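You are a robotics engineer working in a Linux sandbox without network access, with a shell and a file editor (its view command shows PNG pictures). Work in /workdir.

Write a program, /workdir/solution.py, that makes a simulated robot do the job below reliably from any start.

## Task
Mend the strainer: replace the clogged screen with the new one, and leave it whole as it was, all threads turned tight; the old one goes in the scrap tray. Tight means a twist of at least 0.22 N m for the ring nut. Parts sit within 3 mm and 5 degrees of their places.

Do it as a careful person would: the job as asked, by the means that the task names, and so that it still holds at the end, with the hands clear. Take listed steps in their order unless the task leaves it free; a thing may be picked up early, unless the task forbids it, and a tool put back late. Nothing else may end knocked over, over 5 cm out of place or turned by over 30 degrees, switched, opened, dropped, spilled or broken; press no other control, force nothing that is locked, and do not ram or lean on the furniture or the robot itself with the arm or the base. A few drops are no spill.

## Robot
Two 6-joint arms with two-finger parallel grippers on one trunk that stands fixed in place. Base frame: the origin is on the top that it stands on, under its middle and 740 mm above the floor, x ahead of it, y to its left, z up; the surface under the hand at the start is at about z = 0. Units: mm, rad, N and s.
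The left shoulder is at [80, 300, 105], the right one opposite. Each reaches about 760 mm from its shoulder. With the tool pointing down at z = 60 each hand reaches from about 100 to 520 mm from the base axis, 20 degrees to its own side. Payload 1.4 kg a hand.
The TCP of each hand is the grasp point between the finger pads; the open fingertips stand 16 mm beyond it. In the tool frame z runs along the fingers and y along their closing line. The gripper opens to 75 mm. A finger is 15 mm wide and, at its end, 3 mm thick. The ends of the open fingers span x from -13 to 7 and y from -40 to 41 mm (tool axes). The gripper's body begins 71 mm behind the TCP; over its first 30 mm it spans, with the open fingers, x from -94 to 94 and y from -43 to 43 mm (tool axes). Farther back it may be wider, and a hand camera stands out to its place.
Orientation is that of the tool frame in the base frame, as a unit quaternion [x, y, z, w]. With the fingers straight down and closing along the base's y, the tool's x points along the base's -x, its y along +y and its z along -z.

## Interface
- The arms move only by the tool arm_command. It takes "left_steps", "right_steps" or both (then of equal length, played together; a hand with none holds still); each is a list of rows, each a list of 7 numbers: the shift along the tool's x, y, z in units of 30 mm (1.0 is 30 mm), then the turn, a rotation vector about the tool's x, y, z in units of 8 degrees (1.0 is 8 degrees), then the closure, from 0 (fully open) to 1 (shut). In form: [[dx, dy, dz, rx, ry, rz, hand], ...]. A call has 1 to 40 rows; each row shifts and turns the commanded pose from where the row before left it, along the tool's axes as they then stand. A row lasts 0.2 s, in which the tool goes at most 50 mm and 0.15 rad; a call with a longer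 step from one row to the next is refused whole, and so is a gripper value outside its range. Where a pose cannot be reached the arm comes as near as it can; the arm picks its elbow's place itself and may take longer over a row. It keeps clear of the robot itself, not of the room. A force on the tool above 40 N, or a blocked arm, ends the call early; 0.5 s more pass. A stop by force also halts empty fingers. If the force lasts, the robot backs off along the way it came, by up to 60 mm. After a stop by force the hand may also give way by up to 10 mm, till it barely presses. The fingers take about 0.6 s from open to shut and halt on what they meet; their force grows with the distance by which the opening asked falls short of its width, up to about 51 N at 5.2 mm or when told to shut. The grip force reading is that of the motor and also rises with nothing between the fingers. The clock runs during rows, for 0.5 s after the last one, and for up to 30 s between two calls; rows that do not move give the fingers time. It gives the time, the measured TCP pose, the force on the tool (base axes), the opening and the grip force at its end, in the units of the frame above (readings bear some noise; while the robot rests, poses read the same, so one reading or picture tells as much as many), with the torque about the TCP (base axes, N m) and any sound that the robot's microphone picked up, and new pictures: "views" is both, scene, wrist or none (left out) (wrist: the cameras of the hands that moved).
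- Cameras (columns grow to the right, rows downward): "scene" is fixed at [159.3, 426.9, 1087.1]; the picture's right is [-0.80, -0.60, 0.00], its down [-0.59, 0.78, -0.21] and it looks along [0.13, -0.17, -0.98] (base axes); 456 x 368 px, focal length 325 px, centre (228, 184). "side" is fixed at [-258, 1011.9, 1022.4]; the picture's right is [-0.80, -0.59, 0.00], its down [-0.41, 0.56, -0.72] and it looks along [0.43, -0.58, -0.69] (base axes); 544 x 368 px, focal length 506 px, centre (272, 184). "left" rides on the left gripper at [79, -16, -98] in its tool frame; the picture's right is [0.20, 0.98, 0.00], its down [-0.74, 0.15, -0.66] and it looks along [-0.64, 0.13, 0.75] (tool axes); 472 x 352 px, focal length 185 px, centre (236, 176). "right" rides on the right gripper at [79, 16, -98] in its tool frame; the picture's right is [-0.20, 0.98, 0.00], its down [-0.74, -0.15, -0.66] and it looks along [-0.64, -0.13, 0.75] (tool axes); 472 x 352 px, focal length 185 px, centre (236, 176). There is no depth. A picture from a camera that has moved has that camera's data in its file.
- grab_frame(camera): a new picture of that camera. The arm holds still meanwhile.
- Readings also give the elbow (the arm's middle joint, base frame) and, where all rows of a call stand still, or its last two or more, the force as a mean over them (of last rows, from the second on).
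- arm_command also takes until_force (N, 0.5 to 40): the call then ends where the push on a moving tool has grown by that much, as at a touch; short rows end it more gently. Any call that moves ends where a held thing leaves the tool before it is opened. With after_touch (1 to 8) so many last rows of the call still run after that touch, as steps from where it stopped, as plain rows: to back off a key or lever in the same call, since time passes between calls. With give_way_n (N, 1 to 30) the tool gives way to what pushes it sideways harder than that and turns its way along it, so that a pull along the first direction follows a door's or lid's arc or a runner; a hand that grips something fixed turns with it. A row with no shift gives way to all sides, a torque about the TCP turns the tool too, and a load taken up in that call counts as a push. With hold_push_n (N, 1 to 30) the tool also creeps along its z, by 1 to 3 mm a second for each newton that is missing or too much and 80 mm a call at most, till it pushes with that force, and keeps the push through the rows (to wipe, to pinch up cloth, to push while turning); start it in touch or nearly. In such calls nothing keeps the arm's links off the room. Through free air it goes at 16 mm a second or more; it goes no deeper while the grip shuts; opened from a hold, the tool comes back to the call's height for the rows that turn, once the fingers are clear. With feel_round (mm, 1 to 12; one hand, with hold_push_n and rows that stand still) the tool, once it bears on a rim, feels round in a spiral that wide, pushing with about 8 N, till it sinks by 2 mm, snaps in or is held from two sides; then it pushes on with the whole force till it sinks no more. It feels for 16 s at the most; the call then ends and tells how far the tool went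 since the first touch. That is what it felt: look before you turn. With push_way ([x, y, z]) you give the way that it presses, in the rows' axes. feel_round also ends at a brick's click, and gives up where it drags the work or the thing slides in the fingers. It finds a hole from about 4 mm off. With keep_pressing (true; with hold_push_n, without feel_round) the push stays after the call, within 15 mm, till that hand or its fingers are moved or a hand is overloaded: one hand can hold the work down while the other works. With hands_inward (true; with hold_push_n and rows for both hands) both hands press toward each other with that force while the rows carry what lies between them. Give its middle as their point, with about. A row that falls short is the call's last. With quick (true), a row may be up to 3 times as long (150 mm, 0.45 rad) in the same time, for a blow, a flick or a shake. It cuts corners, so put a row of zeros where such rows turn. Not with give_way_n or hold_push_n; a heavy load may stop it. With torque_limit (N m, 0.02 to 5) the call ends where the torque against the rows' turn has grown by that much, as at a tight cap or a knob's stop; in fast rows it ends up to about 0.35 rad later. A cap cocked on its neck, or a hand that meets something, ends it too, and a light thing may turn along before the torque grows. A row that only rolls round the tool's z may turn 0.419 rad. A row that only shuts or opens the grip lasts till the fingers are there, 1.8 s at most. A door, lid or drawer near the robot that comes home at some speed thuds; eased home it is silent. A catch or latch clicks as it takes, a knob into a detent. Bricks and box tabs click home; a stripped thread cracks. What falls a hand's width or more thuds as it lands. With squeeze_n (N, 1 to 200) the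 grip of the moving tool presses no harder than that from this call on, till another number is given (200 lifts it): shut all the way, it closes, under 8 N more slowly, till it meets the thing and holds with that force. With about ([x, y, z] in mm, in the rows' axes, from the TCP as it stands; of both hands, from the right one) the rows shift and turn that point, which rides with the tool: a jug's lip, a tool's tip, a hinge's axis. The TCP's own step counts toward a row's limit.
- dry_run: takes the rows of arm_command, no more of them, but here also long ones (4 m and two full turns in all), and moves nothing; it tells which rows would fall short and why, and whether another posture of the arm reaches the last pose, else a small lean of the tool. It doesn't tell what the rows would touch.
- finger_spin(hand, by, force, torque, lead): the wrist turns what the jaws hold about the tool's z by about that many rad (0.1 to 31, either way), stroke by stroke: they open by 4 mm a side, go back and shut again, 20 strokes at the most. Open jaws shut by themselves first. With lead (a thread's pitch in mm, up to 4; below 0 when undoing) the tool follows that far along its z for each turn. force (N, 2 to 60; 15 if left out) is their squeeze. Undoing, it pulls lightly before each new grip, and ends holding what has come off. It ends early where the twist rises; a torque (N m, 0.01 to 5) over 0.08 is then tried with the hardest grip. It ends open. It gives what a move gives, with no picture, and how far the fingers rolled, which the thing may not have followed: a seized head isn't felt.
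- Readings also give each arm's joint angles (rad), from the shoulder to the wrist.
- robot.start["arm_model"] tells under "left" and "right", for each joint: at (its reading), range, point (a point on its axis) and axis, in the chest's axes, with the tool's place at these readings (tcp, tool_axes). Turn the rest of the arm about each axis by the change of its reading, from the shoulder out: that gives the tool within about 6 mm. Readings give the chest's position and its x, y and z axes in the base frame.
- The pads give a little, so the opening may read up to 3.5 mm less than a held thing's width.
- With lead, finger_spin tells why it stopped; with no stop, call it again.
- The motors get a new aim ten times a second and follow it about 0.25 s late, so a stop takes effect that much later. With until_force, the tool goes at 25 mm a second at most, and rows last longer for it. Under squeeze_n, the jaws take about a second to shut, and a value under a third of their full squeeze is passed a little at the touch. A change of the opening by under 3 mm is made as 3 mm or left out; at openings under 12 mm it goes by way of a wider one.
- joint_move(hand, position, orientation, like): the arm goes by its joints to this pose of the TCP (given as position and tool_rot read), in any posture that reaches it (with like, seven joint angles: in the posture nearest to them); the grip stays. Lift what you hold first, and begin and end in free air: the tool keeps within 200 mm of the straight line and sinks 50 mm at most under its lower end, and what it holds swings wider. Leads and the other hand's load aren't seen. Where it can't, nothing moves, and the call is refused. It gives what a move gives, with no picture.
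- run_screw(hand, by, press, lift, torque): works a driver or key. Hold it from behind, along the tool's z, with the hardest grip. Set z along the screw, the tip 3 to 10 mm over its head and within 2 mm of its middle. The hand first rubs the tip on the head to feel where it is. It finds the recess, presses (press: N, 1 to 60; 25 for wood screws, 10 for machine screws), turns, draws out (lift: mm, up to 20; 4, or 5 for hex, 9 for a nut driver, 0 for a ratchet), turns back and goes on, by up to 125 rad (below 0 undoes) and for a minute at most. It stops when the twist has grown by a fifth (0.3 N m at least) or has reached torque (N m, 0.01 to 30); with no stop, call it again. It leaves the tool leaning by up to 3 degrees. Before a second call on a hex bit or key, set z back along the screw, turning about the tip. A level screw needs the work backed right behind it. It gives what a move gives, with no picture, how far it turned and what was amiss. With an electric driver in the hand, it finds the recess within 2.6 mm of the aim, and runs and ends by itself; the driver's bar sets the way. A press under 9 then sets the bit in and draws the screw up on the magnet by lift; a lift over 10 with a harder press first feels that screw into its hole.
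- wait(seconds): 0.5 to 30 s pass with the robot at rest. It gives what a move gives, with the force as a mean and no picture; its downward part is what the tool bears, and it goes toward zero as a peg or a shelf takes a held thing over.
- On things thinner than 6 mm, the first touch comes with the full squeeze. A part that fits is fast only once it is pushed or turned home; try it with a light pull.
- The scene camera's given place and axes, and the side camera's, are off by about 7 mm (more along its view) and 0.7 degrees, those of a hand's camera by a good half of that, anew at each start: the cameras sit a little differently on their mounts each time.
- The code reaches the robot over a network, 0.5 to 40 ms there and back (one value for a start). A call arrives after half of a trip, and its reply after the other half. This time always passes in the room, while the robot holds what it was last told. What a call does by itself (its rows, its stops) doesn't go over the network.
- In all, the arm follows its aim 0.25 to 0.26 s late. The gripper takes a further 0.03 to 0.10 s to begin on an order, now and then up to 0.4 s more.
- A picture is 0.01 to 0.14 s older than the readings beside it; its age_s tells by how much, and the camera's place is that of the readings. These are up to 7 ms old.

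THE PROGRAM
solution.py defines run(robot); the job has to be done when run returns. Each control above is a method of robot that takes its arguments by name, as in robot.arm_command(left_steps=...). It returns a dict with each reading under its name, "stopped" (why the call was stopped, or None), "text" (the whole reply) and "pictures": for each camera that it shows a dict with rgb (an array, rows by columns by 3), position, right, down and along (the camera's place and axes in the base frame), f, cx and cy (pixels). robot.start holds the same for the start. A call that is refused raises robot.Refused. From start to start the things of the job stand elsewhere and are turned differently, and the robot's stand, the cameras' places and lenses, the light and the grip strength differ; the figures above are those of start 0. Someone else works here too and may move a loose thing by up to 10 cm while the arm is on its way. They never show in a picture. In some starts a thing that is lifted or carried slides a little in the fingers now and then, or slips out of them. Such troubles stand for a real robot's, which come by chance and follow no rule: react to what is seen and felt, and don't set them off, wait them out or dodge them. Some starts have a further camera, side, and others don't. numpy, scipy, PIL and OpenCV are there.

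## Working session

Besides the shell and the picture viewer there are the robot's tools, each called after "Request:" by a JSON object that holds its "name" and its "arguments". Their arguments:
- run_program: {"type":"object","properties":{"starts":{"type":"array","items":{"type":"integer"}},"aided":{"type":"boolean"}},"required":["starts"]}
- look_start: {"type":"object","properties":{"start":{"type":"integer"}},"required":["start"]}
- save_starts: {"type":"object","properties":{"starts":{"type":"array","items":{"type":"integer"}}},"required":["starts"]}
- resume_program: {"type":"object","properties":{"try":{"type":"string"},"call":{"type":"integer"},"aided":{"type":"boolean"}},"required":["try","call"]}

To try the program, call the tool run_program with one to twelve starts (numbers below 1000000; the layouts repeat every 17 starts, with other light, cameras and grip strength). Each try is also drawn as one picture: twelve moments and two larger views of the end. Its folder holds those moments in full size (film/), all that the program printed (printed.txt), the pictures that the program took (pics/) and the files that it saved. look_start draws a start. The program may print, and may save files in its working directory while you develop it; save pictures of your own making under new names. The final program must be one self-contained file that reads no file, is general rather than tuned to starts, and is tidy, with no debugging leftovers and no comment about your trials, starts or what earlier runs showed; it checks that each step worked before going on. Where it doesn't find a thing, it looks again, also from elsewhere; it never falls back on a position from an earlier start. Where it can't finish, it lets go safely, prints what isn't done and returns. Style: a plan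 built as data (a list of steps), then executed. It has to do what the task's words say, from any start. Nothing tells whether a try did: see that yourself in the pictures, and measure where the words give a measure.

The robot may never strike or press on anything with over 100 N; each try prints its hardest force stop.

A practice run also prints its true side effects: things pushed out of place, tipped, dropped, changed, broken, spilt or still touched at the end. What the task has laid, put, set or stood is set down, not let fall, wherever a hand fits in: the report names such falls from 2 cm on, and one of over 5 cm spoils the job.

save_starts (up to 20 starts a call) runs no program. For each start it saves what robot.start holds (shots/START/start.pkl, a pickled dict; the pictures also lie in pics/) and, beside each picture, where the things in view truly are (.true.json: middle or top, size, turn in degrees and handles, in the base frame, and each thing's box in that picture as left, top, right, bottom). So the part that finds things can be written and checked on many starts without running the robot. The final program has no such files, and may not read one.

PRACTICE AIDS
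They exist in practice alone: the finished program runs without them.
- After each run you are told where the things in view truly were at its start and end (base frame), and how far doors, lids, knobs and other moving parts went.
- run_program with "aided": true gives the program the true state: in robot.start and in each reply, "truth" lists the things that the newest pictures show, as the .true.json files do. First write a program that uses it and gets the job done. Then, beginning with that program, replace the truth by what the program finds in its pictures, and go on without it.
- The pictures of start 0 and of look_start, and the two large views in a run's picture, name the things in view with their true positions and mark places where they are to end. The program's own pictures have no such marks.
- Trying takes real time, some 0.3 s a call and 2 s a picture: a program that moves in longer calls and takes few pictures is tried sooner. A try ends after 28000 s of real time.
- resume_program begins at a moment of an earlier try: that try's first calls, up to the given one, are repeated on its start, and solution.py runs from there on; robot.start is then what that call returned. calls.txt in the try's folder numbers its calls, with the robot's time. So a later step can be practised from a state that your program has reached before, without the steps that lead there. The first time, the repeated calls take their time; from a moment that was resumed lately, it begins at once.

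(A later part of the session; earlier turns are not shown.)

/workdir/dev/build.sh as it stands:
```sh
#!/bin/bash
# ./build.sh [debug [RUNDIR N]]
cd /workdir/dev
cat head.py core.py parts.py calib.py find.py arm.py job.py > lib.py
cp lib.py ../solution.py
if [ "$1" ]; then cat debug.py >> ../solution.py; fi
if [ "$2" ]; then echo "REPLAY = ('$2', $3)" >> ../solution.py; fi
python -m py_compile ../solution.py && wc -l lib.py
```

```bash
cd /workdir/dev; sed -n 300,455p job.py
```

```text
    def reach_nut(self, top, roll):
        self.move(*self.over_strainer(112, 0.1))
        self.sight()
        self.hand.settle(*self.over_strainer(112, 0.1), within=2)
        self.move(*self.nut_pose(top, roll))
        self.hand.settle(*self.nut_pose(top, roll), within=1.5)

    def grip_nut(self, squeeze):
        if abs(self.hand.shut(squeeze) - 2 * NUT_R) > 4.5:
            raise Trouble("the fingers didn't close on the nut")

    def leave_nut(self):
        self.hand.open()
        self.move(*self.over_strainer(112, 0.1))
        self.move(*self.over_strainer(160, 0.25))

    def nut_top(self):
        foot = self.seated_height(BOWL)
        if foot is None:
            raise Trouble("the nut isn't seen on the strainer")
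        return foot + NUT_H

    def twist(self):
        """The torque that resists tightening."""
        return self.hand.read("ft_torque")[2]

    def nut_lifts(self):
        low = self.hand.pose()[0][2]
        self.hand.nudge(UP * 13)
        risen = self.hand.pose()[0][2] - low
        self.hand.nudge(UP * -13)
        return risen > 3.5

    def undo_nut(self):
        self.keep_track()
        self.come_over_strainer()
        top, rise, squeeze = self.nut_top(), PITCH * SWING / np.pi, 50
        self.reach_nut(top, -SWING)
        for _ in range(16):
            self.grip_nut(squeeze)
            self.stroke(top, rise, -SWING, SWING)
            top, squeeze = min(top + rise, NUT_LOOSE), 50 if self.twist() < -0.3 else 25
            if top > NUT_LOOSE - 1.2 and self.nut_lifts():
                return self.leave_nut()
            self.hand.open()
            self.stroke(top, 0, SWING, -SWING, rest=0)
        raise Trouble("the nut doesn't come off its thread")

    def snug(self, friction):
        """Turn on in small steps; gives whether the nut holds against the full twist."""
        for _ in range(12):
            roll = turn_between(self.hand.pose()[1], self.hand.axes_at(self.centre, 0))[2]
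            if roll < -SWING - 0.45:
                break
            self.hand.nudge(np.zeros(3), UP * -0.035, rest=2, squeeze_n=40)
            if self.twist() - friction > TIGHT:
                self.hand.play([], rest=2)
                if self.twist() - friction > TIGHT:
                    return True
        return False

    def tighten_nut(self):
        self.come_over_strainer()
        top, rise, free = self.nut_top(), PITCH * SWING / np.pi, []
        self.reach_nut(top, SWING)
        for _ in range(16):
            self.grip_nut(22)
            stopped = self.stroke(top - 2, -rise, SWING, -SWING, torque_limit=0.25)
            friction = float(np.median(free)) if free else 0.1
            if stopped or self.twist() > friction + 0.15:
                if self.snug(max(friction, 0)):
                    break
            else:
                free.append(self.twist())
            top = max(top - rise, NUT_TOP)
            self.hand.open()
            self.move(*self.nut_pose(top, SWING))
        else:
            raise Trouble("the nut doesn't get tight")
        self.leave_nut()
        if self.nut_top() > NUT_TOP + 2.5:
            self.undo_nut()
            raise Trouble("the nut bound before it was home")

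    # ------------------------------------------------------------ taking parts

    def holding_pose(self, foot, roll=0.0):
        """The pose that has the held part upright with its foot at a point."""
        _, offset, axis = self.places[self.held()]
        R = self.hand.axes_at(foot, lean_of(axis), roll)
        return foot - R @ offset, R

    def can_serve(self, foot, part, lean, roll=0.0):
        """Whether the hand reaches a standing part, and can lift it from there."""
        R = self.hand.axes_at(foot, lean, roll)
        return all(self.hand.reaches(foot + UP * (part.grip + z), R) for z in (0, part.lift))

    def roll_at(self, foot, part, lean):
        """The least roll with which the hand can set a part down at a point, or None."""
        return next((roll for roll in self.ROLLS if self.can_serve(foot, part, lean, roll)), None)

    def choose_grip(self, part, foot, goal):
        """Lean and roll with which the hand has room at the part, and reaches the goal as well."""
        choices = []
        for roll in self.ROLLS:
            for lean in self.LEANS:
                room = self.clearance(foot + UP * part.grip, self.hand.axes_at(foot, lean, roll), FULL_OPENING, part)
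                choices.append((-min(room, 15), len(choices), lean, roll))
        for turned in self.ROLLS:
            leans = [lean for lean in self.LEANS if self.can_serve(goal, part, lean, turned)]
            for _, _, lean, roll in sorted(choices):
                if lean in leans and self.can_serve(foot, part, lean, roll):
                    return lean, roll
        raise Trouble(f"the {part.name} is out of reach")

    def close_on(self, part):
        _, foot, axis = self.places[part]
        if abs(self.hand.shut(25) - part.width + 1) > 3.5:
            raise self.lost(part, "isn't between the fingers")
        P, R = self.hand.pose()
        self.places[part] = Place("hand", (foot - P) @ R * [1, 0, 1], unit(axis @ R * [1, 0, 1]))

    def take_out(self, part, goal):
        foot = self.places[part].foot
        lean, roll = self.choose_grip(part, foot, goal)
        P, R = foot + UP * part.grip, self.hand.axes_at(foot, lean, roll)
        self.travel(self.centre + UP * 160, R)
        self.sight()
        self.move(P, R)
        self.hand.settle(P, R)
        self.close_on(part)
        self.move(P + UP * 24, R, step=4)
        for _ in range(4):
            if self.hand.pose()[0][2] > P[2] + 9:
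                return self.move(P + UP * (90 if part is BOWL else 45), R, step=10)
            self.hand.nudge(UP * 6)
            self.check_hold()
        self.move(P, R)
        self.release("strainer")
        if part is BOWL:
            self.undo_nut()
        raise Trouble(f"the {part.name} was stuck in the strainer")

    def search(self, part):
        """Find a part that isn't where it was: in the strainer, in the tray or on the top."""
        last = self.places[part]
        self.come_over_strainer()
        if self.seated_height(part) is not None:
            return Place("strainer", self.centre + UP * part.seat, UP)
        if part is OLD_SCREEN and self.tray_filled():
            return Place("tray", self.tray, UP)
        taken = np.array([place.foot * LEVEL for other, place in self.places.items() if other is not part] + [self.centre])
        for view in self.overheads():
            feet = [foot for foot in self.patches(view, part)
                    if self.room(foot[None]) > 50 and (part is not OLD_SCREEN or np.linalg.norm(taken - foot, axis=1).min() > 40)]
```

```bash
cd /workdir/dev; cat head.py parts.py arm.py; cat x15.py; cat debug.py
```

```text
"""Mend the strainer: undo the nut, swap the screen, refit the bowl and turn the nut tight.

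The overhead camera finds the things. The hand's camera then measures the arm against the
strainer's plate, and measures each part before it is gripped and before it is fitted.
Units are mm, rad, N and N m.
"""
from collections import namedtuple
from itertools import product

import cv2
import numpy as np
from scipy.spatial.transform import Rotation

UP = np.array([0.0, 0.0, 1.0])
LEVEL = np.array([1.0, 1.0, 0.0])

PLATE = np.array([85.0, 48.0, 10.0])    # half length, half width, height
TRAY = np.array([85.0, 60.0, 40.0])
PIPE_Z, NECK_TOP = 27.0, 64.0
NUT_R, NUT_H, PITCH = 29.0, 20.0, 2.5
NUT_TOP, NUT_LOOSE = 72.0, 80.0         # the nut's top when it is home, and on the start of its thread
TIGHT = 0.4                             # twist to reach, beyond the wrist's friction
SWING = 1.1                             # the wrist's stroke on the nut, to either side
RAISING_TILT = -0.6                     # the tool's lean on a fallen screen; a quarter turn outward then stands it up
LYING_PLAY = 22.0                       # how much wider than a fallen screen the fingers open

# Coloured outlines, as bands of (radius, height).
NUT = ((0, 0), (28.5, 0), (NUT_R, 0.5), (NUT_R, 19), (28, NUT_H), (20.7, NUT_H)),
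TUBE = ((0, 0), (12.3, 0), (13.8, 1.5), (13.8, 20), (13.8, 39), (13.8, 58), (13.8, 76.5), (12.3, 78), (0, 78)),
RINGS = ((0, 0), (12.3, 0), (13.8, 1.5), (13.8, 12)), ((13.8, 66), (13.8, 76.5), (12.3, 78), (0, 78))

# grip: height above its foot at which a part is held; seat: height of its foot in the strainer;
# lift: room needed above it; profiles: its outline; hang: how far that lies below the foot when lifted;
# crown: the outline that shows in the strainer; sure: the share of it that has to be seen there.
Part = namedtuple("Part", "name colour width length grip seat lift profiles hang crown sure")
BOWL = Part("bowl", "red", 40.5, 71.0, 51.0, 58.0, 90.0, NUT, 6.0, NUT, 0.5)
OLD_SCREEN = Part("clogged screen", "olive", 28.0, 78.0, 59.0, 44.0, 62.0, TUBE, 0.0, RINGS[1:], 0.36)
NEW_SCREEN = Part("new screen", "blue", 28.0, 78.0, 59.0, 44.0, 62.0, RINGS, 0.0, RINGS[1:], 0.5)

# Straight pieces of the open fingers' outline as the left camera sees them (tool frame).
FINGER_EDGES = np.array([
    [[-1.4, -37.5, 13.9], [-25.3, -37.5, -19.7]], [[11.2, -43.0, -13.6], [9.7, -40.5, 6.6]],
    [[3.3, -57.0, -31.9], [12.9, -44.0, -22.2]], [[-31.6, 37.5, -19.3], [-5.7, 37.5, 14.9]],
    [[7.4, 40.5, 10.6], [9.1, 42.5, -10.7]], [[9.9, 43.5, -17.7], [7.6, 54.0, -35.4]]])
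FULL_OPENING = 75.0
SHORT = "fell short"


class Trouble(Exception):
    """A step didn't work; it may be tried again."""


def frame_of(axis):
    """Axes whose z is the given one."""
    x = unit(np.cross(np.eye(3)[np.abs(axis).argmin()], axis))
    return np.c_[x, np.cross(axis, x), axis]


def rim_points(eye, profiles, count=48):
    """Visible outline of a round part in its own axes: points and tangents.

    A profile is a coloured band, listed as (radius, height) from its lower end up. Where
    it doesn't end on the axis, it borders on another colour; a hole at the top holds the bowl.
    """
    a = (np.arange(count) + 0.5) * 2 * np.pi / count
    out = np.c_[np.cos(a), np.sin(a), 0 * a]
    points, tangents, outward = [], [], []
    for profile in profiles:
        corners = np.array(profile, float)
        faces = unit(np.diff(corners, axis=0))
        lit = [(out @ eye - r) * dz - (eye[2] - z) * dr > 0 for (r, z), (dr, dz) in zip(corners, faces)]
        for k, (r, z) in enumerate(corners):
            if k == 0 or k == len(faces):
                seen, (dr, dz) = lit[k and -1] & (r > 0), faces[-1] if k else -faces[0]
            else:
                seen, (dr, dz) = lit[k - 1] != lit[k], faces[k - 1] - faces[k]
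            points.append(out[seen] * r + UP * z)
            tangents.append(np.cross(UP, out[seen]))
            outward.append(out[seen] * dr + UP * dz)
            if k and r == corners[k - 1, 0] and np.hypot(*eye[:2]) > r:
                for way in (-1, 1):
                    side = turn(UP * way * np.arccos(r / np.hypot(*eye[:2]))) @ unit(eye * [1, 1, 0])
                    points.append(side * r + np.outer(np.linspace(corners[k - 1, 1], z, 5)[1:-1], UP))
                    tangents.append(np.tile(UP, (3, 1)))
                    outward.append(np.tile(side, (3, 1)))
    X, T, out = np.vstack(points), np.vstack(tangents), np.vstack(outward)
    T = T * np.sign((np.cross(out, T) * (eye - X)).sum(1, keepdims=True))
    radius, top = profiles[-1][-1]
    free = ~hidden(X, eye, np.zeros(3), UP, radius, top, top + 57)
    return X[free], T[free]


def fit_part(view, kind, profiles, foot, axis, prior, reaches=(8, 4, 2)):
    """Fit a round part's foot and axis to its outline; prior(foot, axis) gives further residuals."""
    frame = frame_of(axis)
    pose = lambda x: (foot + x[:3], frame @ turn([x[3] / 50, x[4] / 50, 0]))

    def outline(x):
        p, R = pose(x)
        X, T = rim_points((view.t - p) @ R, profiles)
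        return [(kind, X, *view.normals(p + X @ R.T, T @ R.T), 1.0)]

    def pixels(x, X):
        p, R = pose(x)
        return view.project(p + X @ R.T)

    x, _, agree = fit_outline(view, outline, pixels, np.zeros(5), lambda x: prior(pose(x)[0], pose(x)[1][:, 2]), reaches)
    return pose(x)[0], pose(x)[1][:, 2], agree.get(kind, (0, 0.0))


def plate_outline(centre, yaw):
    along, across = turn(UP * yaw)[:, :2].T
    points, tangents = [], []
    for out, a, b in [(along, *PLATE[:2]), (-along, *PLATE[:2]), (across, *PLATE[1::-1]), (-across, *PLATE[1::-1])]:
        s = np.linspace(4 - b, b - 4, int(b / 2.2))
        points.append(centre + out * a + np.outer(s, np.cross(UP, out)) + UP * PLATE[2])
        tangents.append(np.tile(np.cross(UP, out), (len(s), 1)))
    return np.vstack(points), np.vstack(tangents)


def fit_camera(view, centre, yaw, height, nut_top, covariance, reaches, start=None):
    """How the camera must be nudged to see the strainer where the picture has it."""
    whiten = np.linalg.inv(np.linalg.cholesky(covariance))
    X, T = plate_outline(centre, yaw)
    pipe = turn(UP * yaw)[:, 0]

    def outline(x):
        seen = View(view.picture, *view.nudged(x))
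        free = ~(hidden(X, seen.t, centre, UP, 31, 0, min(height, 80)) | hidden(X, seen.t, centre, UP, 23, 0, height)
                 | hidden(X, seen.t, centre + UP * PIPE_Z, pipe, 12, -84, 84)
                 | hidden(X, seen.t, centre + UP * PIPE_Z, pipe, 19, -52, 52))
        groups = [("plate", X[free], *seen.normals(X[free], T[free]), 1.0)]
        if nut_top:
            foot = centre + UP * (nut_top - NUT_H)
            P, tangent = rim_points(seen.t - foot, BOWL.profiles)
            groups.append(("red", P + foot, *seen.normals(P + foot, tangent), 0.7))
        return groups

    x = np.zeros(6) if start is None else start
    return fit_outline(view, outline, lambda y, P: view.project(P, y), x, lambda y: whiten @ y, reaches)


def fit_mount(view, side, gap):
    """The camera's place in the tool frame, from the outline of the open fingers."""
    edges = FINGER_EDGES if side == "left" else FINGER_EDGES[:, ::-1] * [1, -1, 1]
    edges = edges + np.sign(edges) * [0, (gap - 75) / 2, 0]
    share = np.linspace(0, 1, 8)[:, None]
    X = (edges[:, :1] * (1 - share) + edges[:, 1:] * share).reshape(-1, 3)
    T = np.repeat(unit(edges[:, 0] - edges[:, 1]), 8, 0)
    pixels = lambda y, _: view.project(X - y)
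    outline = lambda y: [("dark", None, *view.normals(X - y, T), 1.0)]
    x, _, agree = fit_outline(view, outline, pixels, np.zeros(3), lambda y: y / 8, (13, 7, 3, 2))
    return view.t + x, agree["dark"][1]


# ---------------------------------------------------------------- the arm

def hand_points(opening):
    """Points on the outside of the fingers and of the gripper's body (tool frame)."""
    g = opening / 2
    lines = [[(-8, g + 3, 16), (-32, g + 3, -20), (-40, g + 3, -60)], [(4, g + 3, 16), (12, g + 8, -20), (10, g + 30, -45)],
             [(-4, g, 16), (-4, g, -20), (-4, g + 30, -60)],
             [(-94, 0, -71), (-94, 43, -71), (0, 43, -71), (94, 30, -71), (94, 0, -71)]]
    X = np.vstack([np.linspace(a, b, 6) for line in lines for a, b in zip(line, line[1:])])
    return np.vstack([X, X * [1, -1, 1]])


class Hand:
    """One arm, moved in true coordinates."""

    def __init__(self, robot, side):
        self.robot, self.side = robot, side
        self.chain = Chain(robot.start, side)
        self.reply = robot.start
        _, self.aim_p, self.aim_R = self.reading()
        self.closure = 0.0
        self.trim = np.zeros((2, 3))    # shift and turn by which the command has to lead the soft joints
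        view = View(robot.start["pictures"][side])
        self.calibration = Calibration(self.chain, self.aim_R.T @ view.R, self.aim_R.T @ (view.t - self.aim_p))

    def read(self, name):
        return self.reply[f"{self.side}_{name}"]

    def reading(self):
        return (np.array(self.read("joint angles"))[self.chain.used], np.array(self.read("position"), float),
                Rotation.from_quat(self.read("tool_rot")).as_matrix())

    def pose(self):
        return self.calibration.true_pose(*self.reading())

    def heading(self, P):
        return np.arctan2(*(P - self.chain.base)[1::-1])

    def radius(self, P):
        return np.linalg.norm((P - self.chain.base)[..., :2], axis=-1)

    def axes_at(self, P, lean, roll=0.0):
        return tool_axes(self.heading(P), lean, roll)

    def aim_for(self, P, R):
        """The reading at which the tool truly has this pose, its joint angles and their distance from the limits."""
        p, r, q = P, R, None
        for _ in range(3):
            q, margin = self.chain.inverse(p, r, q)
            true_p, true_R = self.calibration.true_pose(q, p, r)
            p, r = p + P - true_p, R @ true_R.T @ r
        return p, r, q, margin

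    def camera_from_shoulder(self, p, R):
        shoulder = self.chain.base + turn(UP * self.heading(p)) @ [20, 0, 105]
        return p + R @ self.calibration.mount_t - shoulder

    def wrist(self, q):
        return self.chain.forward(q)[2][3:]

    def reaches(self, P, R):
        """Whether the joints allow a pose, with the hand clear of the arm's own base and of the trunk."""
        p, r, q, margin = self.aim_for(P, R)
        sliders = p + np.array([[0, 67, -50], [0, -67, -50]]) @ r.T
        camera = self.camera_from_shoulder(p, r)
        return (margin > 0.06 and np.linalg.norm(camera) > 80 and (camera[2] > 0 or np.hypot(*camera[:2]) > 100)
                and self.radius(sliders).min() > 72 and np.linalg.norm(self.wrist(q)[:, :2], axis=1).min() > 95)

    def eased(self, P, R):
        """A pose, leaning outward as much farther as it takes to reach it."""
        across = np.cross(unit((P - self.chain.base) * LEVEL), UP)
        leaning = (turn(across * extra) @ R for extra in np.arange(0, 0.6, 0.04))
        return P, next((r for r in leaning if self.aim_for(P, r)[3] > 0.03), R)

    def play(self, aims, rest=0, **options):
        """Command these poses, a row for each; gives why the arm was stopped, or None."""
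        rows = []
        for p, R in aims:
            twist = Rotation.from_matrix(self.aim_R.T @ R).as_rotvec()
            count = int(np.ceil(max(np.linalg.norm(p - self.aim_p) / 48, np.linalg.norm(twist) / 0.145, 1)))
            for k in range(count):
                shift = (self.aim_R @ turn(twist * k / count)).T @ (p - self.aim_p) / count
                rows.append([*(shift / 30).tolist(), *(twist / count / np.radians(8)).tolist(), self.closure])
            self.aim_p, self.aim_R = p, R
        rows += [[0.0] * 6 + [self.closure]] * rest
        for first in range(0, len(rows), 40):
            try:
                self.reply = self.robot.arm_command(**{self.side + "_steps": rows[first:first + 40]}, **options)
            except self.robot.Refused as refusal:
                _, self.aim_p, self.aim_R = self.reading()
                raise Trouble(f"a move was refused: {refusal}") from refusal
            stopped = self.reply["stopped"] or (SHORT if "out of reach" in self.reply["text"] else None)
            if stopped:
                _, self.aim_p, self.aim_R = self.reading()
                return stopped
        return None

    def follow(self, poses, rest=1, **options):
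        aims = [self.aim_for(*self.eased(P, R))[:2] for P, R in poses]
        return self.play([(p + self.trim[0], turn(self.trim[1]) @ r) for p, r in aims], rest, **options)

    def line(self, P, R, step=25.0):
        """Poses along the straight way to a pose."""
        P0, R0 = self.pose()
        twist = turn_between(R, R0)
        count = int(np.ceil(max(np.linalg.norm(P - P0) / step, np.linalg.norm(twist) / 0.12, 1)))
        return [(P0 + (P - P0) * k, turn(twist * k) @ R0) for k in np.arange(1, count + 1) / count]

    def way(self, P, R):
        """Poses from here to a pose far off: as straight as keeps them off the arm's base, turning with the arm."""
        P0, R0 = self.pose()
        start, end = self.heading(P0), self.heading(P)
        least, middle = min(self.radius(P0), self.radius(P)), (P0 + P) / 2
        if abs(end - start) > 1.5:
            middle = self.chain.base + turn(UP * (start + end) / 2) @ [least, 0, middle[2]]
        first = turn(UP * -start) @ R0
        twist = turn_between(turn(UP * -end) @ R, first)
        counts = [int(max(np.linalg.norm(p - middle) / 25, np.linalg.norm(twist) / 0.24)) + 1 for p in (P0, P)]
        points = np.vstack([np.linspace(P0, middle, counts[0], endpoint=False), np.linspace(middle, P, counts[1] + 1)])
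        points += (points - self.chain.base) * LEVEL * np.maximum(0, least / self.radius(points) - 1)[:, None]
        return [(p, turn(UP * self.heading(p)) @ turn(twist * k) @ first) for p, k in zip(points, np.linspace(0, 1, len(points)))]

    def nudge(self, shift, twist=(0, 0, 0), rest=1, **options):
        """Move the command by a step, whatever the tool's place."""
        count = int(np.linalg.norm(shift) // 8) + 1
        return self.play([(self.aim_p + k * shift, turn(k * np.array(twist)) @ self.aim_R)
                          for k in np.arange(1, count + 1) / count], rest, **options)

    def anchor(self):
        """In free air, take the reading for the command if a stop has parted the two."""
        _, p, R = self.reading()
        if np.linalg.norm(p - self.aim_p) > 9:
            self.aim_p, self.aim_R, self.trim = p, R, np.zeros((2, 3))

    def settle(self, P, R, within=1.0):
        """Take up the lag of the soft joints."""
        for _ in range(5):
            p, r = self.pose()
            miss, twist = P - p, turn_between(R, r)
            if np.linalg.norm(miss * [1, 1, 0.5]) < within and np.linalg.norm(twist) < 0.015:
                break
            self.nudge(0.8 * miss * min(1, 8 / np.linalg.norm(miss)), 0.7 * twist, rest=0)
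        p, r, _, _ = self.aim_for(P, R)
        self.trim = np.array([np.clip((self.aim_p - p) * LEVEL, -9, 9), np.clip(turn_between(self.aim_R, r) * LEVEL, -0.04, 0.04)])

    def open(self, opening=FULL_OPENING):
        self.closure = float(1 - opening / FULL_OPENING)
        self.play([], rest=1)

    def shut(self, squeeze):
        self.closure = 1.0
        self.play([], rest=1, squeeze_n=squeeze)
        return self.read("finger_gap")

    def placed(self, picture):
        P, R = self.pose()
        mount_R, mount_t = self.calibration.mount()
        return View(picture, R @ mount_R, P + R @ mount_t)

    def look(self):
        return self.placed(self.robot.grab_frame(camera=self.side)["pictures"][self.side])

import os
_plain = _run
def _after(name, when, action):
    f, done = getattr(Job, name), []
    def g(self, *a, **k):
        r = f(self, *a, **k)
        if not done and when(self, *a): done.append(1); log("** FAULT after", name); action(self, *a)
        return r
    setattr(Job, name, g)
def _before(name, when, action):
    f, done = getattr(Job, name), []
    def g(self, *a, **k):
        if not done and when(self, *a): done.append(1); log("** FAULT before", name); action(self, *a)
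        return f(self, *a, **k)
    setattr(Job, name, g)
def _drop(j, *a):
    j.hand.open(); j.hand.nudge(UP * 90); j.hand.shut(25)
def _shift(part, d):
    def f(j, *a): j.places[part] = j.places[part]._replace(foot=j.places[part].foot + d)
    return f
def _right():
    f = Job.survey
    def survey(self): f(self); self.hand = self.hands[1]
    PLAN[0] = (PLAN[0][0], survey, ())
def _slide(part, kind, dz, tilt):
    f = Job.close_on; done = []
    def close_on(self, p):
        if p is part and self.places[p].kind == kind and not done:
            done.append(1); log("** FAULT slide")
            P, R = self.hand.pose(); _, foot, axis = self.places[p]
            self.hand.nudge(UP * dz, R[:, 1] * tilt); self.hand.shut(25)
            self.places[p] = Place("hand", (foot - P) @ R * [1, 0, 1], unit(axis @ R * [1, 0, 1]))
        else: f(self, p)
    Job.close_on = close_on
def _slip_on_lift(part, kind, rise):
    def act(j, *a):
        if a[0] is part: j.hand.nudge(UP * rise); _drop(j)
    was = {}
    _before("close_on", lambda j, p: was.update(k=j.places[p].kind), None)
    _after("close_on", lambda j, p: p is part and was["k"] == kind, act)
def _tray(d):
    def act(j, *a): j.tray = j.tray + d; j.keep_track = lambda: None
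    _before("discard", lambda j, p: True, act)
def _run(robot):
    s = int(os.getcwd().split("start")[-1].split("/")[0]) if "start" in os.getcwd() else -1
    if s < 0:
        c = {o["name"]: o["centre"] for o in robot.start["truth"] if "centre" in o}["screen"]
        s = min(LAYOUTS, key=lambda k: np.hypot(LAYOUTS[k][0] - c[0], LAYOUTS[k][1] - c[1]))
    FAULTS[s % 17]()
    _plain(robot)
LAYOUTS = {0:(351,609),1:(258,465),2:(285,219),3:(365,133),4:(246,191),5:(228,156),6:(302,438),7:(265,469),8:(375,291),9:(101,146),10:(225,97),11:(178,168),12:(235,153),13:(216,383),14:(281,480),15:(151,190),16:(343,569)}
def _fail(j, *a): raise Trouble("forced")
_repark = lambda: _before("discard", lambda j, p: True, _fail)
def _fail_discard():
    f, done = Job.roll_at, []
    def g(self, foot, part, lean):
        if part is OLD_SCREEN and not done: done.append(1); log("** FAULT forced"); raise Trouble("forced")
        return f(self, foot, part, lean)
    Job.roll_at = g
FAULTS = {
    11: _fail_discard, 12: _fail_discard, 15: _fail_discard,
    9: lambda: _slip_on_lift(OLD_SCREEN, "strainer", 20),
    13: lambda: _slip_on_lift(OLD_SCREEN, "strainer", 40),
    0: lambda: (_before("pick_up", lambda j, p, g: p is NEW_SCREEN, _shift(NEW_SCREEN, np.array([-70, -70, 0]))), _before("pick_up", lambda j, p, g: p is BOWL, _shift(BOWL, np.array([0, 95, 0])))),
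    1: lambda: (_tray(np.array([-70, -60, 0])), _before("pick_up", lambda j, p, g: p is NEW_SCREEN, _shift(NEW_SCREEN, np.array([40, 90, 0])))),
    3: lambda: (_slip_on_lift(BOWL, "strainer", 25), _slip_on_lift(OLD_SCREEN, "strainer", 15)),
    6: lambda: (_slip_on_lift(NEW_SCREEN, "table", 25), _slip_on_lift(BOWL, "table", 30)),
    7: lambda: (_before("lower", lambda j, *a: j.held() is OLD_SCREEN, _drop), _after("aim_at_seat", lambda j, h, r: h < 75, lambda j, *a: (j.hand.nudge(UP * -12), _drop(j)))),
    8: lambda: (_slide(NEW_SCREEN, "table", 12, 0.15), _slide(BOWL, "table", 10, -0.12), _slide(OLD_SCREEN, "strainer", 10, 0.12)),
    10: lambda: _slip_on_lift(BOWL, "strainer", 92),
}


# ---- development logging (not part of the final program)
import pickle, functools, traceback, time
np.set_printoptions(suppress=True, linewidth=250, precision=1)
LOG = []
_out = open("log.txt", "w")
_depth = [0]
def log(*a):
    print(" " * _depth[0] + " ".join(str(x) for x in a), file=_out, flush=True)
def _fmt(x):
    if isinstance(x, Part): return x.name
    if isinstance(x, Place): return "%s%s%s" % (x.kind, x.foot, np.degrees(x.axis))
    if isinstance(x, View): return "view"
    if isinstance(x, np.ndarray): return str(x) if x.ndim == 1 else "R"
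    if isinstance(x, (float, np.floating)): return "%.2f" % x
    if isinstance(x, (tuple, list)): return "(" + ",".join(_fmt(v) for v in x[:8]) + ")"
    if isinstance(x, dict): return "{" + ",".join("%s:%s" % (_fmt(k), _fmt(v)) for k, v in x.items()) + "}"
    if isinstance(x, Hand): return x.side
    return str(x)
def _brief(r):
    return " ".join("%s%s y%s t%s" % (o["name"][:4], [int(v) for v in o["centre"]], int(o["yaw"]), o["tilt"]) for o in r.get("truth", []) if "centre" in o and o["name"] not in ("leaflet",))
JOB = []
def _wrap(name):
    f = getattr(Job, name)
    @functools.wraps(f)
    def g(self, *a, **k):
        JOB[:] = [self]; before = dict(self.places)
        log(">", name, *map(_fmt, a)); _depth[0] += 1
        try:
            r = f(self, *a, **k)
        except Trouble as e:
            log("! Trouble", e); raise
        finally:
            _depth[0] -= 1
        ch = {p: v for p, v in self.places.items() if before.get(p) is not v}
        if r is not None or ch: log("<", name, _fmt(r), _fmt(ch) if ch else "")
        return r
    setattr(Job, name, g)
for _n in list(vars(Job)):
    if callable(getattr(Job, _n)) and _n not in ("__init__", "held", "obstacles", "body", "gaps", "clearance", "check_hold", "go", "move", "overheads", "overhead", "nut_pose", "stroke", "twist", "holding_pose", "can_serve", "foot_height", "grip_nut", "patches", "lost", "over_strainer", "idle", "room", "has_room", "free_places") and not _n.startswith("_"):
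        _wrap(_n)
for _P in (PLAN, BEFORE_RETRY, ON_GIVING_UP): _P[:] = [(n, getattr(Job, s.__name__), a) for n, s, a in _P]
_fc, _fp = fit_camera, fit_part
def fit_camera(*a, **k):
    r = _fc(*a, **k); log("  cam", r[0], _fmt(r[2])); return r
def fit_part(*a, **k):
    r = _fp(*a, **k); log("  part", r[0], np.degrees(r[1]), _fmt(r[2])); return r
class Recorder:
    def __init__(self, robot, fed=()):
        self.robot, self.start, self.Refused, self.fed = robot, robot.start, robot.Refused, list(fed)
    def __getattr__(self, name):
        def call(**k):
            r = self.fed.pop(0) if self.fed else dict(getattr(self.robot, name)(**k))
            LOG.append((name, {a: b for a, b in k.items() if "steps" not in a}, None, r))
            if name == "grab_frame":
                log(len(LOG), "look", k["camera"], _brief(r))
            elif JOB:
                H = [h for h in JOB[0].hands if h.side + "_steps" in k][0]; old, H.reply = H.reply, r
                P, R = H.pose(); q, p, _ = H.reading(); H.reply = old
                log(len(LOG), "t%.0f" % r["clock"], "n%d" % len(k[H.side + "_steps"]), "P", P, "lag", p - H.aim_p, "F", r[H.side + "_force"], "Tz", r[H.side + "_ft_torque"][2], "gap", r[H.side + "_finger_gap"], r["stopped"] or "",
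                    *[l for l in r["text"].split("\n") if not l.startswith(("left_", "right_", "clock", "chest", "left joints", "right joints", "taken", "stopped"))])
            return r
        return call
_run = run
REPLAY = None
def run(robot):
    rec = Recorder(robot)
    if REPLAY:
        start, L = pickle.load(open("/workdir/runs/%s/log.pkl" % REPLAY[0], "rb"))
        rec.start, rec.fed = start, [l[3] for l in L[:REPLAY[1]]]
    try:
        _run(rec)
    except Exception:
        log(traceback.format_exc()); print(traceback.format_exc()[-600:])
    finally:
        pickle.dump((dict(rec.start), LOG), open("log.pkl", "wb"))
```

```bash
cd /workdir/dev && ./build.sh && cp ../solution.py ../keep/v5.py && grep -nE "truth|pickle|open\(\"|import os|FAULT" ../solution.py
```

```text
1473 lib.py
```

Request:
{"name": "run_program", "arguments": {"starts": [53,54,55,56,57,58,59,60,61,62,63,64], "aided": false}}

```text
start 53: the program ran to its end; ended at 424 s after 254 calls; force stops 0; side effects: none; picture: runs/030_start53/film.png
truly, at the start (base frame, mm): screen middle [285.0, 219.0, 39.0], turned -17.0 degrees; strainer bowl middle [250.0, 50.0, 93.0], turned -90.0 degrees; ring nut middle [250.0, 50.0, 62.0], turned -90.0 degrees; clogged screen middle [250.0, 50.0, 83.0], turned -90.0 degrees; scrap tray top [250.0, -220.0, 4.0], turned -90.0 degrees; scrap tray middle [250.0, -220.0, 20.0], turned -90.0 degrees; leaflet middle [554.0, 55.0, 133.0], turned -94.0 degrees
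truly, at the end (base frame, mm): screen middle [250.0, 51.0, 83.0], turned -46.0 degrees; strainer bowl middle [250.0, 51.0, 93.0], turned -96.0 degrees; ring nut middle [250.0, 50.0, 62.0], turned -57.0 degrees; clogged screen middle [227.0, -174.0, 43.0], turned -110.0 degrees; scrap tray top [250.0, -220.0, 4.0], turned -90.0 degrees; scrap tray middle [250.0, -220.0, 20.0], turned -90.0 degrees
set the bowl and its nut aside: the bowl slipped out of the fingers
The strainer is mended.

start 54: the program ran to its end; ended at 406 s after 238 calls; force stops 0; side effects: none; picture: runs/030_start54/film.png
truly, at the start (base frame, mm): screen middle [365.0, 133.0, 39.0], turned 100.0 degrees; strainer bowl middle [300.0, 100.0, 93.0], turned -90.0 degrees; ring nut middle [300.0, 100.0, 62.0], turned -90.0 degrees; clogged screen middle [300.0, 100.0, 83.0], turned -90.0 degrees; scrap tray top [300.0, -170.0, 4.0], turned -90.0 degrees; scrap tray middle [300.0, -170.0, 20.0], turned -90.0 degrees; leaflet middle [551.0, 41.0, 133.0], turned -88.0 degrees
truly, at the end (base frame, mm): screen middle [300.0, 100.0, 83.0], turned 65.0 degrees; strainer bowl middle [300.0, 100.0, 93.0], turned -88.0 degrees; ring nut middle [300.0, 100.0, 62.0], turned -84.0 degrees; clogged screen middle [287.0, -128.0, 43.0], turned -113.0 degrees; scrap tray top [300.0, -170.0, 4.0], turned -90.0 degrees
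The strainer is mended.

start 55: the program ran to its end; ended at 427 s after 240 calls; force stops 0; side effects: none; picture: runs/030_start55/film.png
truly, at the start (base frame, mm): screen middle [246.0, 191.0, 39.0], turned -163.0 degrees; strainer bowl middle [250.0, 50.0, 93.0], turned -90.0 degrees; ring nut middle [250.0, 50.0, 62.0], turned -90.0 degrees; clogged screen middle [250.0, 50.0, 83.0], turned -90.0 degrees; scrap tray top [250.0, -220.0, 4.0], turned -90.0 degrees; scrap tray middle [250.0, -220.0, 20.0], turned -90.0 degrees; leaflet middle [479.0, -21.0, 133.0], turned -99.0 degrees
truly, at the end (base frame, mm): screen middle [250.0, 50.0, 83.0], turned 174.0 degrees; strainer bowl middle [250.0, 50.0, 93.0], turned -91.0 degrees; ring nut middle [250.0, 50.0, 62.0], turned -78.0 degrees; clogged screen middle [227.0, -177.0, 43.0], turned -108.0 degrees; scrap tray top [250.0, -220.0, 4.0], turned -90.0 degrees; scrap tray middle [250.0, -220.0, 20.0], turned -90.0 degrees
The strainer is mended.

start 56: the program ran to its end; ended at 411 s after 240 calls; force stops 0; side effects: none; picture: runs/030_start56/film.png
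truly, at the start (base frame, mm): screen middle [228.0, 156.0, 39.0], turned 127.0 degrees; strainer bowl middle [350.0, 50.0, 93.0], turned -90.0 degrees; ring nut middle [350.0, 50.0, 62.0], turned -90.0 degrees; clogged screen middle [350.0, 50.0, 83.0], turned -90.0 degrees; scrap tray top [350.0, -220.0, 4.0], turned -90.0 degrees; scrap tray middle [350.0, -220.0, 20.0], turned -90.0 degrees; leaflet middle [578.0, 77.0, 133.0], turned -82.0 degrees
truly, at the end (base frame, mm): screen middle [351.0, 50.0, 83.0], turned 126.0 degrees; strainer bowl middle [350.0, 50.0, 93.0], turned -101.0 degrees; ring nut middle [350.0, 50.0, 62.0], turned -80.0 degrees; clogged screen middle [337.0, -176.0, 43.0], turned -108.0 degrees; scrap tray top [350.0, -220.0, 4.0], turned -90.0 degrees
The strainer is mended.

start 57: the program ran to its end; ended at 410 s after 243 calls; force stops 0; side effects: none; picture: runs/030_start57/film.png
truly, at the start (base frame, mm): screen middle [302.0, 438.0, 39.0], turned 49.0 degrees; strainer bowl middle [250.0, 300.0, 93.0], turned -90.0 degrees; ring nut middle [250.0, 300.0, 62.0], turned -90.0 degrees; clogged screen middle [250.0, 300.0, 83.0], turned -90.0 degrees; scrap tray top [250.0, 30.0, 4.0], turned -90.0 degrees; leaflet middle [482.0, 403.0, 133.0], turned -101.0 degrees; scrap tray middle [250.0, 30.0, 20.0], turned -90.0 degrees
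truly, at the end (base frame, mm): screen middle [250.0, 300.0, 83.0], turned 18.0 degrees; strainer bowl middle [250.0, 300.0, 93.0], turned -91.0 degrees; ring nut middle [250.0, 300.0, 62.0], turned -80.0 degrees; clogged screen middle [251.0, 30.0, 43.0], turned -148.0 degrees; scrap tray top [250.0, 30.0, 4.0], turned -90.0 degrees
The strainer is mended.

start 58: the program ran to its end; ended at 394 s after 235 calls; force stops 0; side effects: none; picture: runs/030_start58/film.png
truly, at the start (base frame, mm): screen middle [265.0, 469.0, 39.0], turned -157.0 degrees; strainer bowl middle [300.0, 200.0, 93.0], turned -90.0 degrees; ring nut middle [300.0, 200.0, 62.0], turned -90.0 degrees; clogged screen middle [300.0, 200.0, 83.0], turned -90.0 degrees; scrap tray top [300.0, -70.0, 4.0], turned -90.0 degrees; leaflet middle [582.0, 228.0, 133.0], turned -92.0 degrees; scrap tray middle [300.0, -70.0, 20.0], turned -90.0 degrees
truly, at the end (base frame, mm): screen middle [299.0, 200.0, 83.0], turned 140.0 degrees; strainer bowl middle [299.0, 200.0, 93.0], turned -94.0 degrees; ring nut middle [300.0, 200.0, 62.0], turned -69.0 degrees; clogged screen middle [282.0, -39.0, 43.0], turned -126.0 degrees; scrap tray top [300.0, -70.0, 4.0], turned -90.0 degrees
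The strainer is mended.

start 59: the program ran to its end; ended at 405 s after 241 calls; force stops 0; side effects: none; picture: runs/030_start59/film.png
truly, at the start (base frame, mm): screen middle [375.0, 291.0, 39.0], turned -64.0 degrees; strainer bowl middle [354.0, 71.0, 93.0], turned -135.0 degrees; ring nut middle [354.0, 71.0, 62.0], turned -135.0 degrees; clogged screen middle [354.0, 71.0, 83.0], turned -135.0 degrees; scrap tray top [163.0, -120.0, 4.0], turned -135.0 degrees; scrap tray middle [163.0, -120.0, 20.0], turned -135.0 degrees; leaflet middle [507.0, -135.0, 133.0], turned -148.0 degrees
truly, at the end (base frame, mm): screen middle [353.0, 72.0, 83.0], turned -107.0 degrees; strainer bowl middle [353.0, 71.0, 93.0], turned -136.0 degrees; ring nut middle [354.0, 71.0, 62.0], turned -130.0 degrees; clogged screen middle [159.0, -86.0, 43.0], turned -172.0 degrees; scrap tray top [163.0, -120.0, 4.0], turned -135.0 degrees; scrap tray middle [163.0, -120.0, 20.0], turned -135.0 degrees
The strainer is mended.

start 60: the program ran to its end; ended at 414 s after 253 calls; force stops 0; side effects: none; picture: runs/030_start60/film.png
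truly, at the start (base frame, mm): screen middle [101.0, 146.0, 39.0], turned -59.0 degrees; strainer bowl middle [300.0, 100.0, 93.0], turned -90.0 degrees; ring nut middle [300.0, 100.0, 62.0], turned -90.0 degrees; clogged screen middle [300.0, 100.0, 83.0], turned -90.0 degrees; scrap tray top [300.0, -170.0, 4.0], turned -90.0 degrees; scrap tray middle [300.0, -170.0, 20.0], turned -90.0 degrees; leaflet middle [526.0, 62.0, 133.0], turned -91.0 degrees
truly, at the end (base frame, mm): screen middle [300.0, 100.0, 83.0], turned -70.0 degrees; strainer bowl middle [300.0, 100.0, 93.0], turned -88.0 degrees; ring nut middle [300.0, 100.0, 62.0], turned -80.0 degrees; clogged screen middle [281.0, -132.0, 43.0], turned -112.0 degrees; scrap tray top [300.0, -170.0, 4.0], turned -90.0 degrees
set the bowl and its nut aside: the bowl slipped out of the fingers
The strainer is mended.

start 61: the program ran to its end; ended at 408 s after 236 calls; force stops 0; side effects: none; picture: runs/030_start61/film.png
truly, at the start (base frame, mm): screen middle [225.0, 97.0, 39.0], turned 178.0 degrees; strainer bowl middle [350.0, 150.0, 93.0], turned -90.0 degrees; ring nut middle [350.0, 150.0, 62.0], turned -90.0 degrees; clogged screen middle [350.0, 150.0, 83.0], turned -90.0 degrees; scrap tray top [350.0, -120.0, 4.0], turned -90.0 degrees; leaflet middle [535.0, 266.0, 133.0], turned -78.0 degrees; scrap tray middle [350.0, -120.0, 20.0], turned -90.0 degrees
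truly, at the end (base frame, mm): screen middle [350.0, 151.0, 83.0], turned -159.0 degrees; strainer bowl middle [350.0, 150.0, 93.0], turned -91.0 degrees; ring nut middle [350.0, 150.0, 62.0], turned -78.0 degrees; clogged screen middle [329.0, -73.0, 43.0], turned -116.0 degrees; scrap tray top [350.0, -120.0, 4.0], turned -90.0 degrees
The strainer is mended.

start 62: the program ran to its end; ended at 411 s after 240 calls; force stops 0; side effects: none; picture: runs/030_start62/film.png
truly, at the start (base frame, mm): screen middle [178.0, 168.0, 39.0], turned 115.0 degrees; strainer bowl middle [350.0, 50.0, 93.0], turned -90.0 degrees; ring nut middle [350.0, 50.0, 62.0], turned -90.0 degrees; clogged screen middle [350.0, 50.0, 83.0], turned -90.0 degrees; scrap tray top [350.0, -220.0, 4.0], turned -90.0 degrees; scrap tray middle [350.0, -220.0, 20.0], turned -90.0 degrees; leaflet middle [568.0, -38.0, 133.0], turned -102.0 degrees
truly, at the end (base frame, mm): screen middle [349.0, 51.0, 83.0], turned 120.0 degrees; strainer bowl middle [350.0, 50.0, 93.0], turned -89.0 degrees; ring nut middle [350.0, 50.0, 62.0], turned -86.0 degrees; clogged screen middle [331.0, -175.0, 43.0], turned -109.0 degrees; scrap tray top [350.0, -220.0, 4.0], turned -90.0 degrees; scrap tray middle [350.0, -220.0, 20.0], turned -90.0 degrees
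The strainer is mended.

start 63: the program ran to its end; ended at 407 s after 249 calls; force stops 0; side effects: none; picture: runs/030_start63/film.png
truly, at the start (base frame, mm): screen middle [235.0, 153.0, 39.0], turned -179.0 degrees; strainer bowl middle [350.0, 50.0, 93.0], turned -90.0 degrees; ring nut middle [350.0, 50.0, 62.0], turned -90.0 degrees; clogged screen middle [350.0, 50.0, 83.0], turned -90.0 degrees; scrap tray top [350.0, -220.0, 4.0], turned -90.0 degrees; scrap tray middle [350.0, -220.0, 20.0], turned -90.0 degrees; leaflet middle [567.0, 59.0, 133.0], turned -90.0 degrees
truly, at the end (base frame, mm): screen middle [350.0, 51.0, 83.0], turned -179.0 degrees; strainer bowl middle [350.0, 50.0, 93.0], turned -93.0 degrees; ring nut middle [350.0, 50.0, 62.0], turned -86.0 degrees; clogged screen middle [337.0, -179.0, 43.0], turned -109.0 degrees; scrap tray top [350.0, -220.0, 4.0], turned -90.0 degrees
The strainer is mended.

start 64: the program ran to its end; ended at 407 s after 241 calls; force stops 0; side effects: none; picture: runs/030_start64/film.png
truly, at the start (base frame, mm): screen middle [216.0, 383.0, 39.0], turned -86.0 degrees; strainer bowl middle [200.0, 200.0, 93.0], turned -90.0 degrees; ring nut middle [200.0, 200.0, 62.0], turned -90.0 degrees; clogged screen middle [200.0, 200.0, 83.0], turned -90.0 degrees; scrap tray top [200.0, -70.0, 4.0], turned -90.0 degrees; leaflet middle [450.0, 302.0, 133.0], turned -95.0 degrees; scrap tray middle [200.0, -70.0, 20.0], turned -90.0 degrees
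truly, at the end (base frame, mm): screen middle [200.0, 200.0, 83.0], turned -150.0 degrees; strainer bowl middle [200.0, 200.0, 93.0], turned -89.0 degrees; ring nut middle [200.0, 200.0, 62.0], turned -79.0 degrees; clogged screen middle [203.0, -69.0, 43.0], turned -122.0 degrees; scrap tray top [200.0, -70.0, 4.0], turned -90.0 degrees
The strainer is mended.
```

```bash
cd /workdir; ls runs/030_start53 runs/030_start53/film; head -5 runs/030_start53/calls.txt; grep -n -i -B8 -A4 "left the tool" runs/030_start53/calls.txt | cut -c1-260; grep -n -i -B8 -A4 "left the tool" runs/030_start60/calls.txt | cut -c1-260; cat runs/030_start53/printed.txt
```

```text
runs/030_start53:
calls.txt
film
film.png
pics
printed.txt
solution.py

runs/030_start53/film:
00_0s.png
01_14s.png
02_47s.png
03_69s.png
04_92s.png
05_130s.png
06_157s.png
07_207s.png
08_231s.png
09_282s.png
10_399s.png
11_424s.png
1 0.1 s grab_frame
2 1.6 s arm_command
3 6.2 s arm_command
4 7.8 s arm_command
5 12.4 s arm_command
set the bowl and its nut aside: the bowl slipped out of the fingers
The strainer is mended.
```

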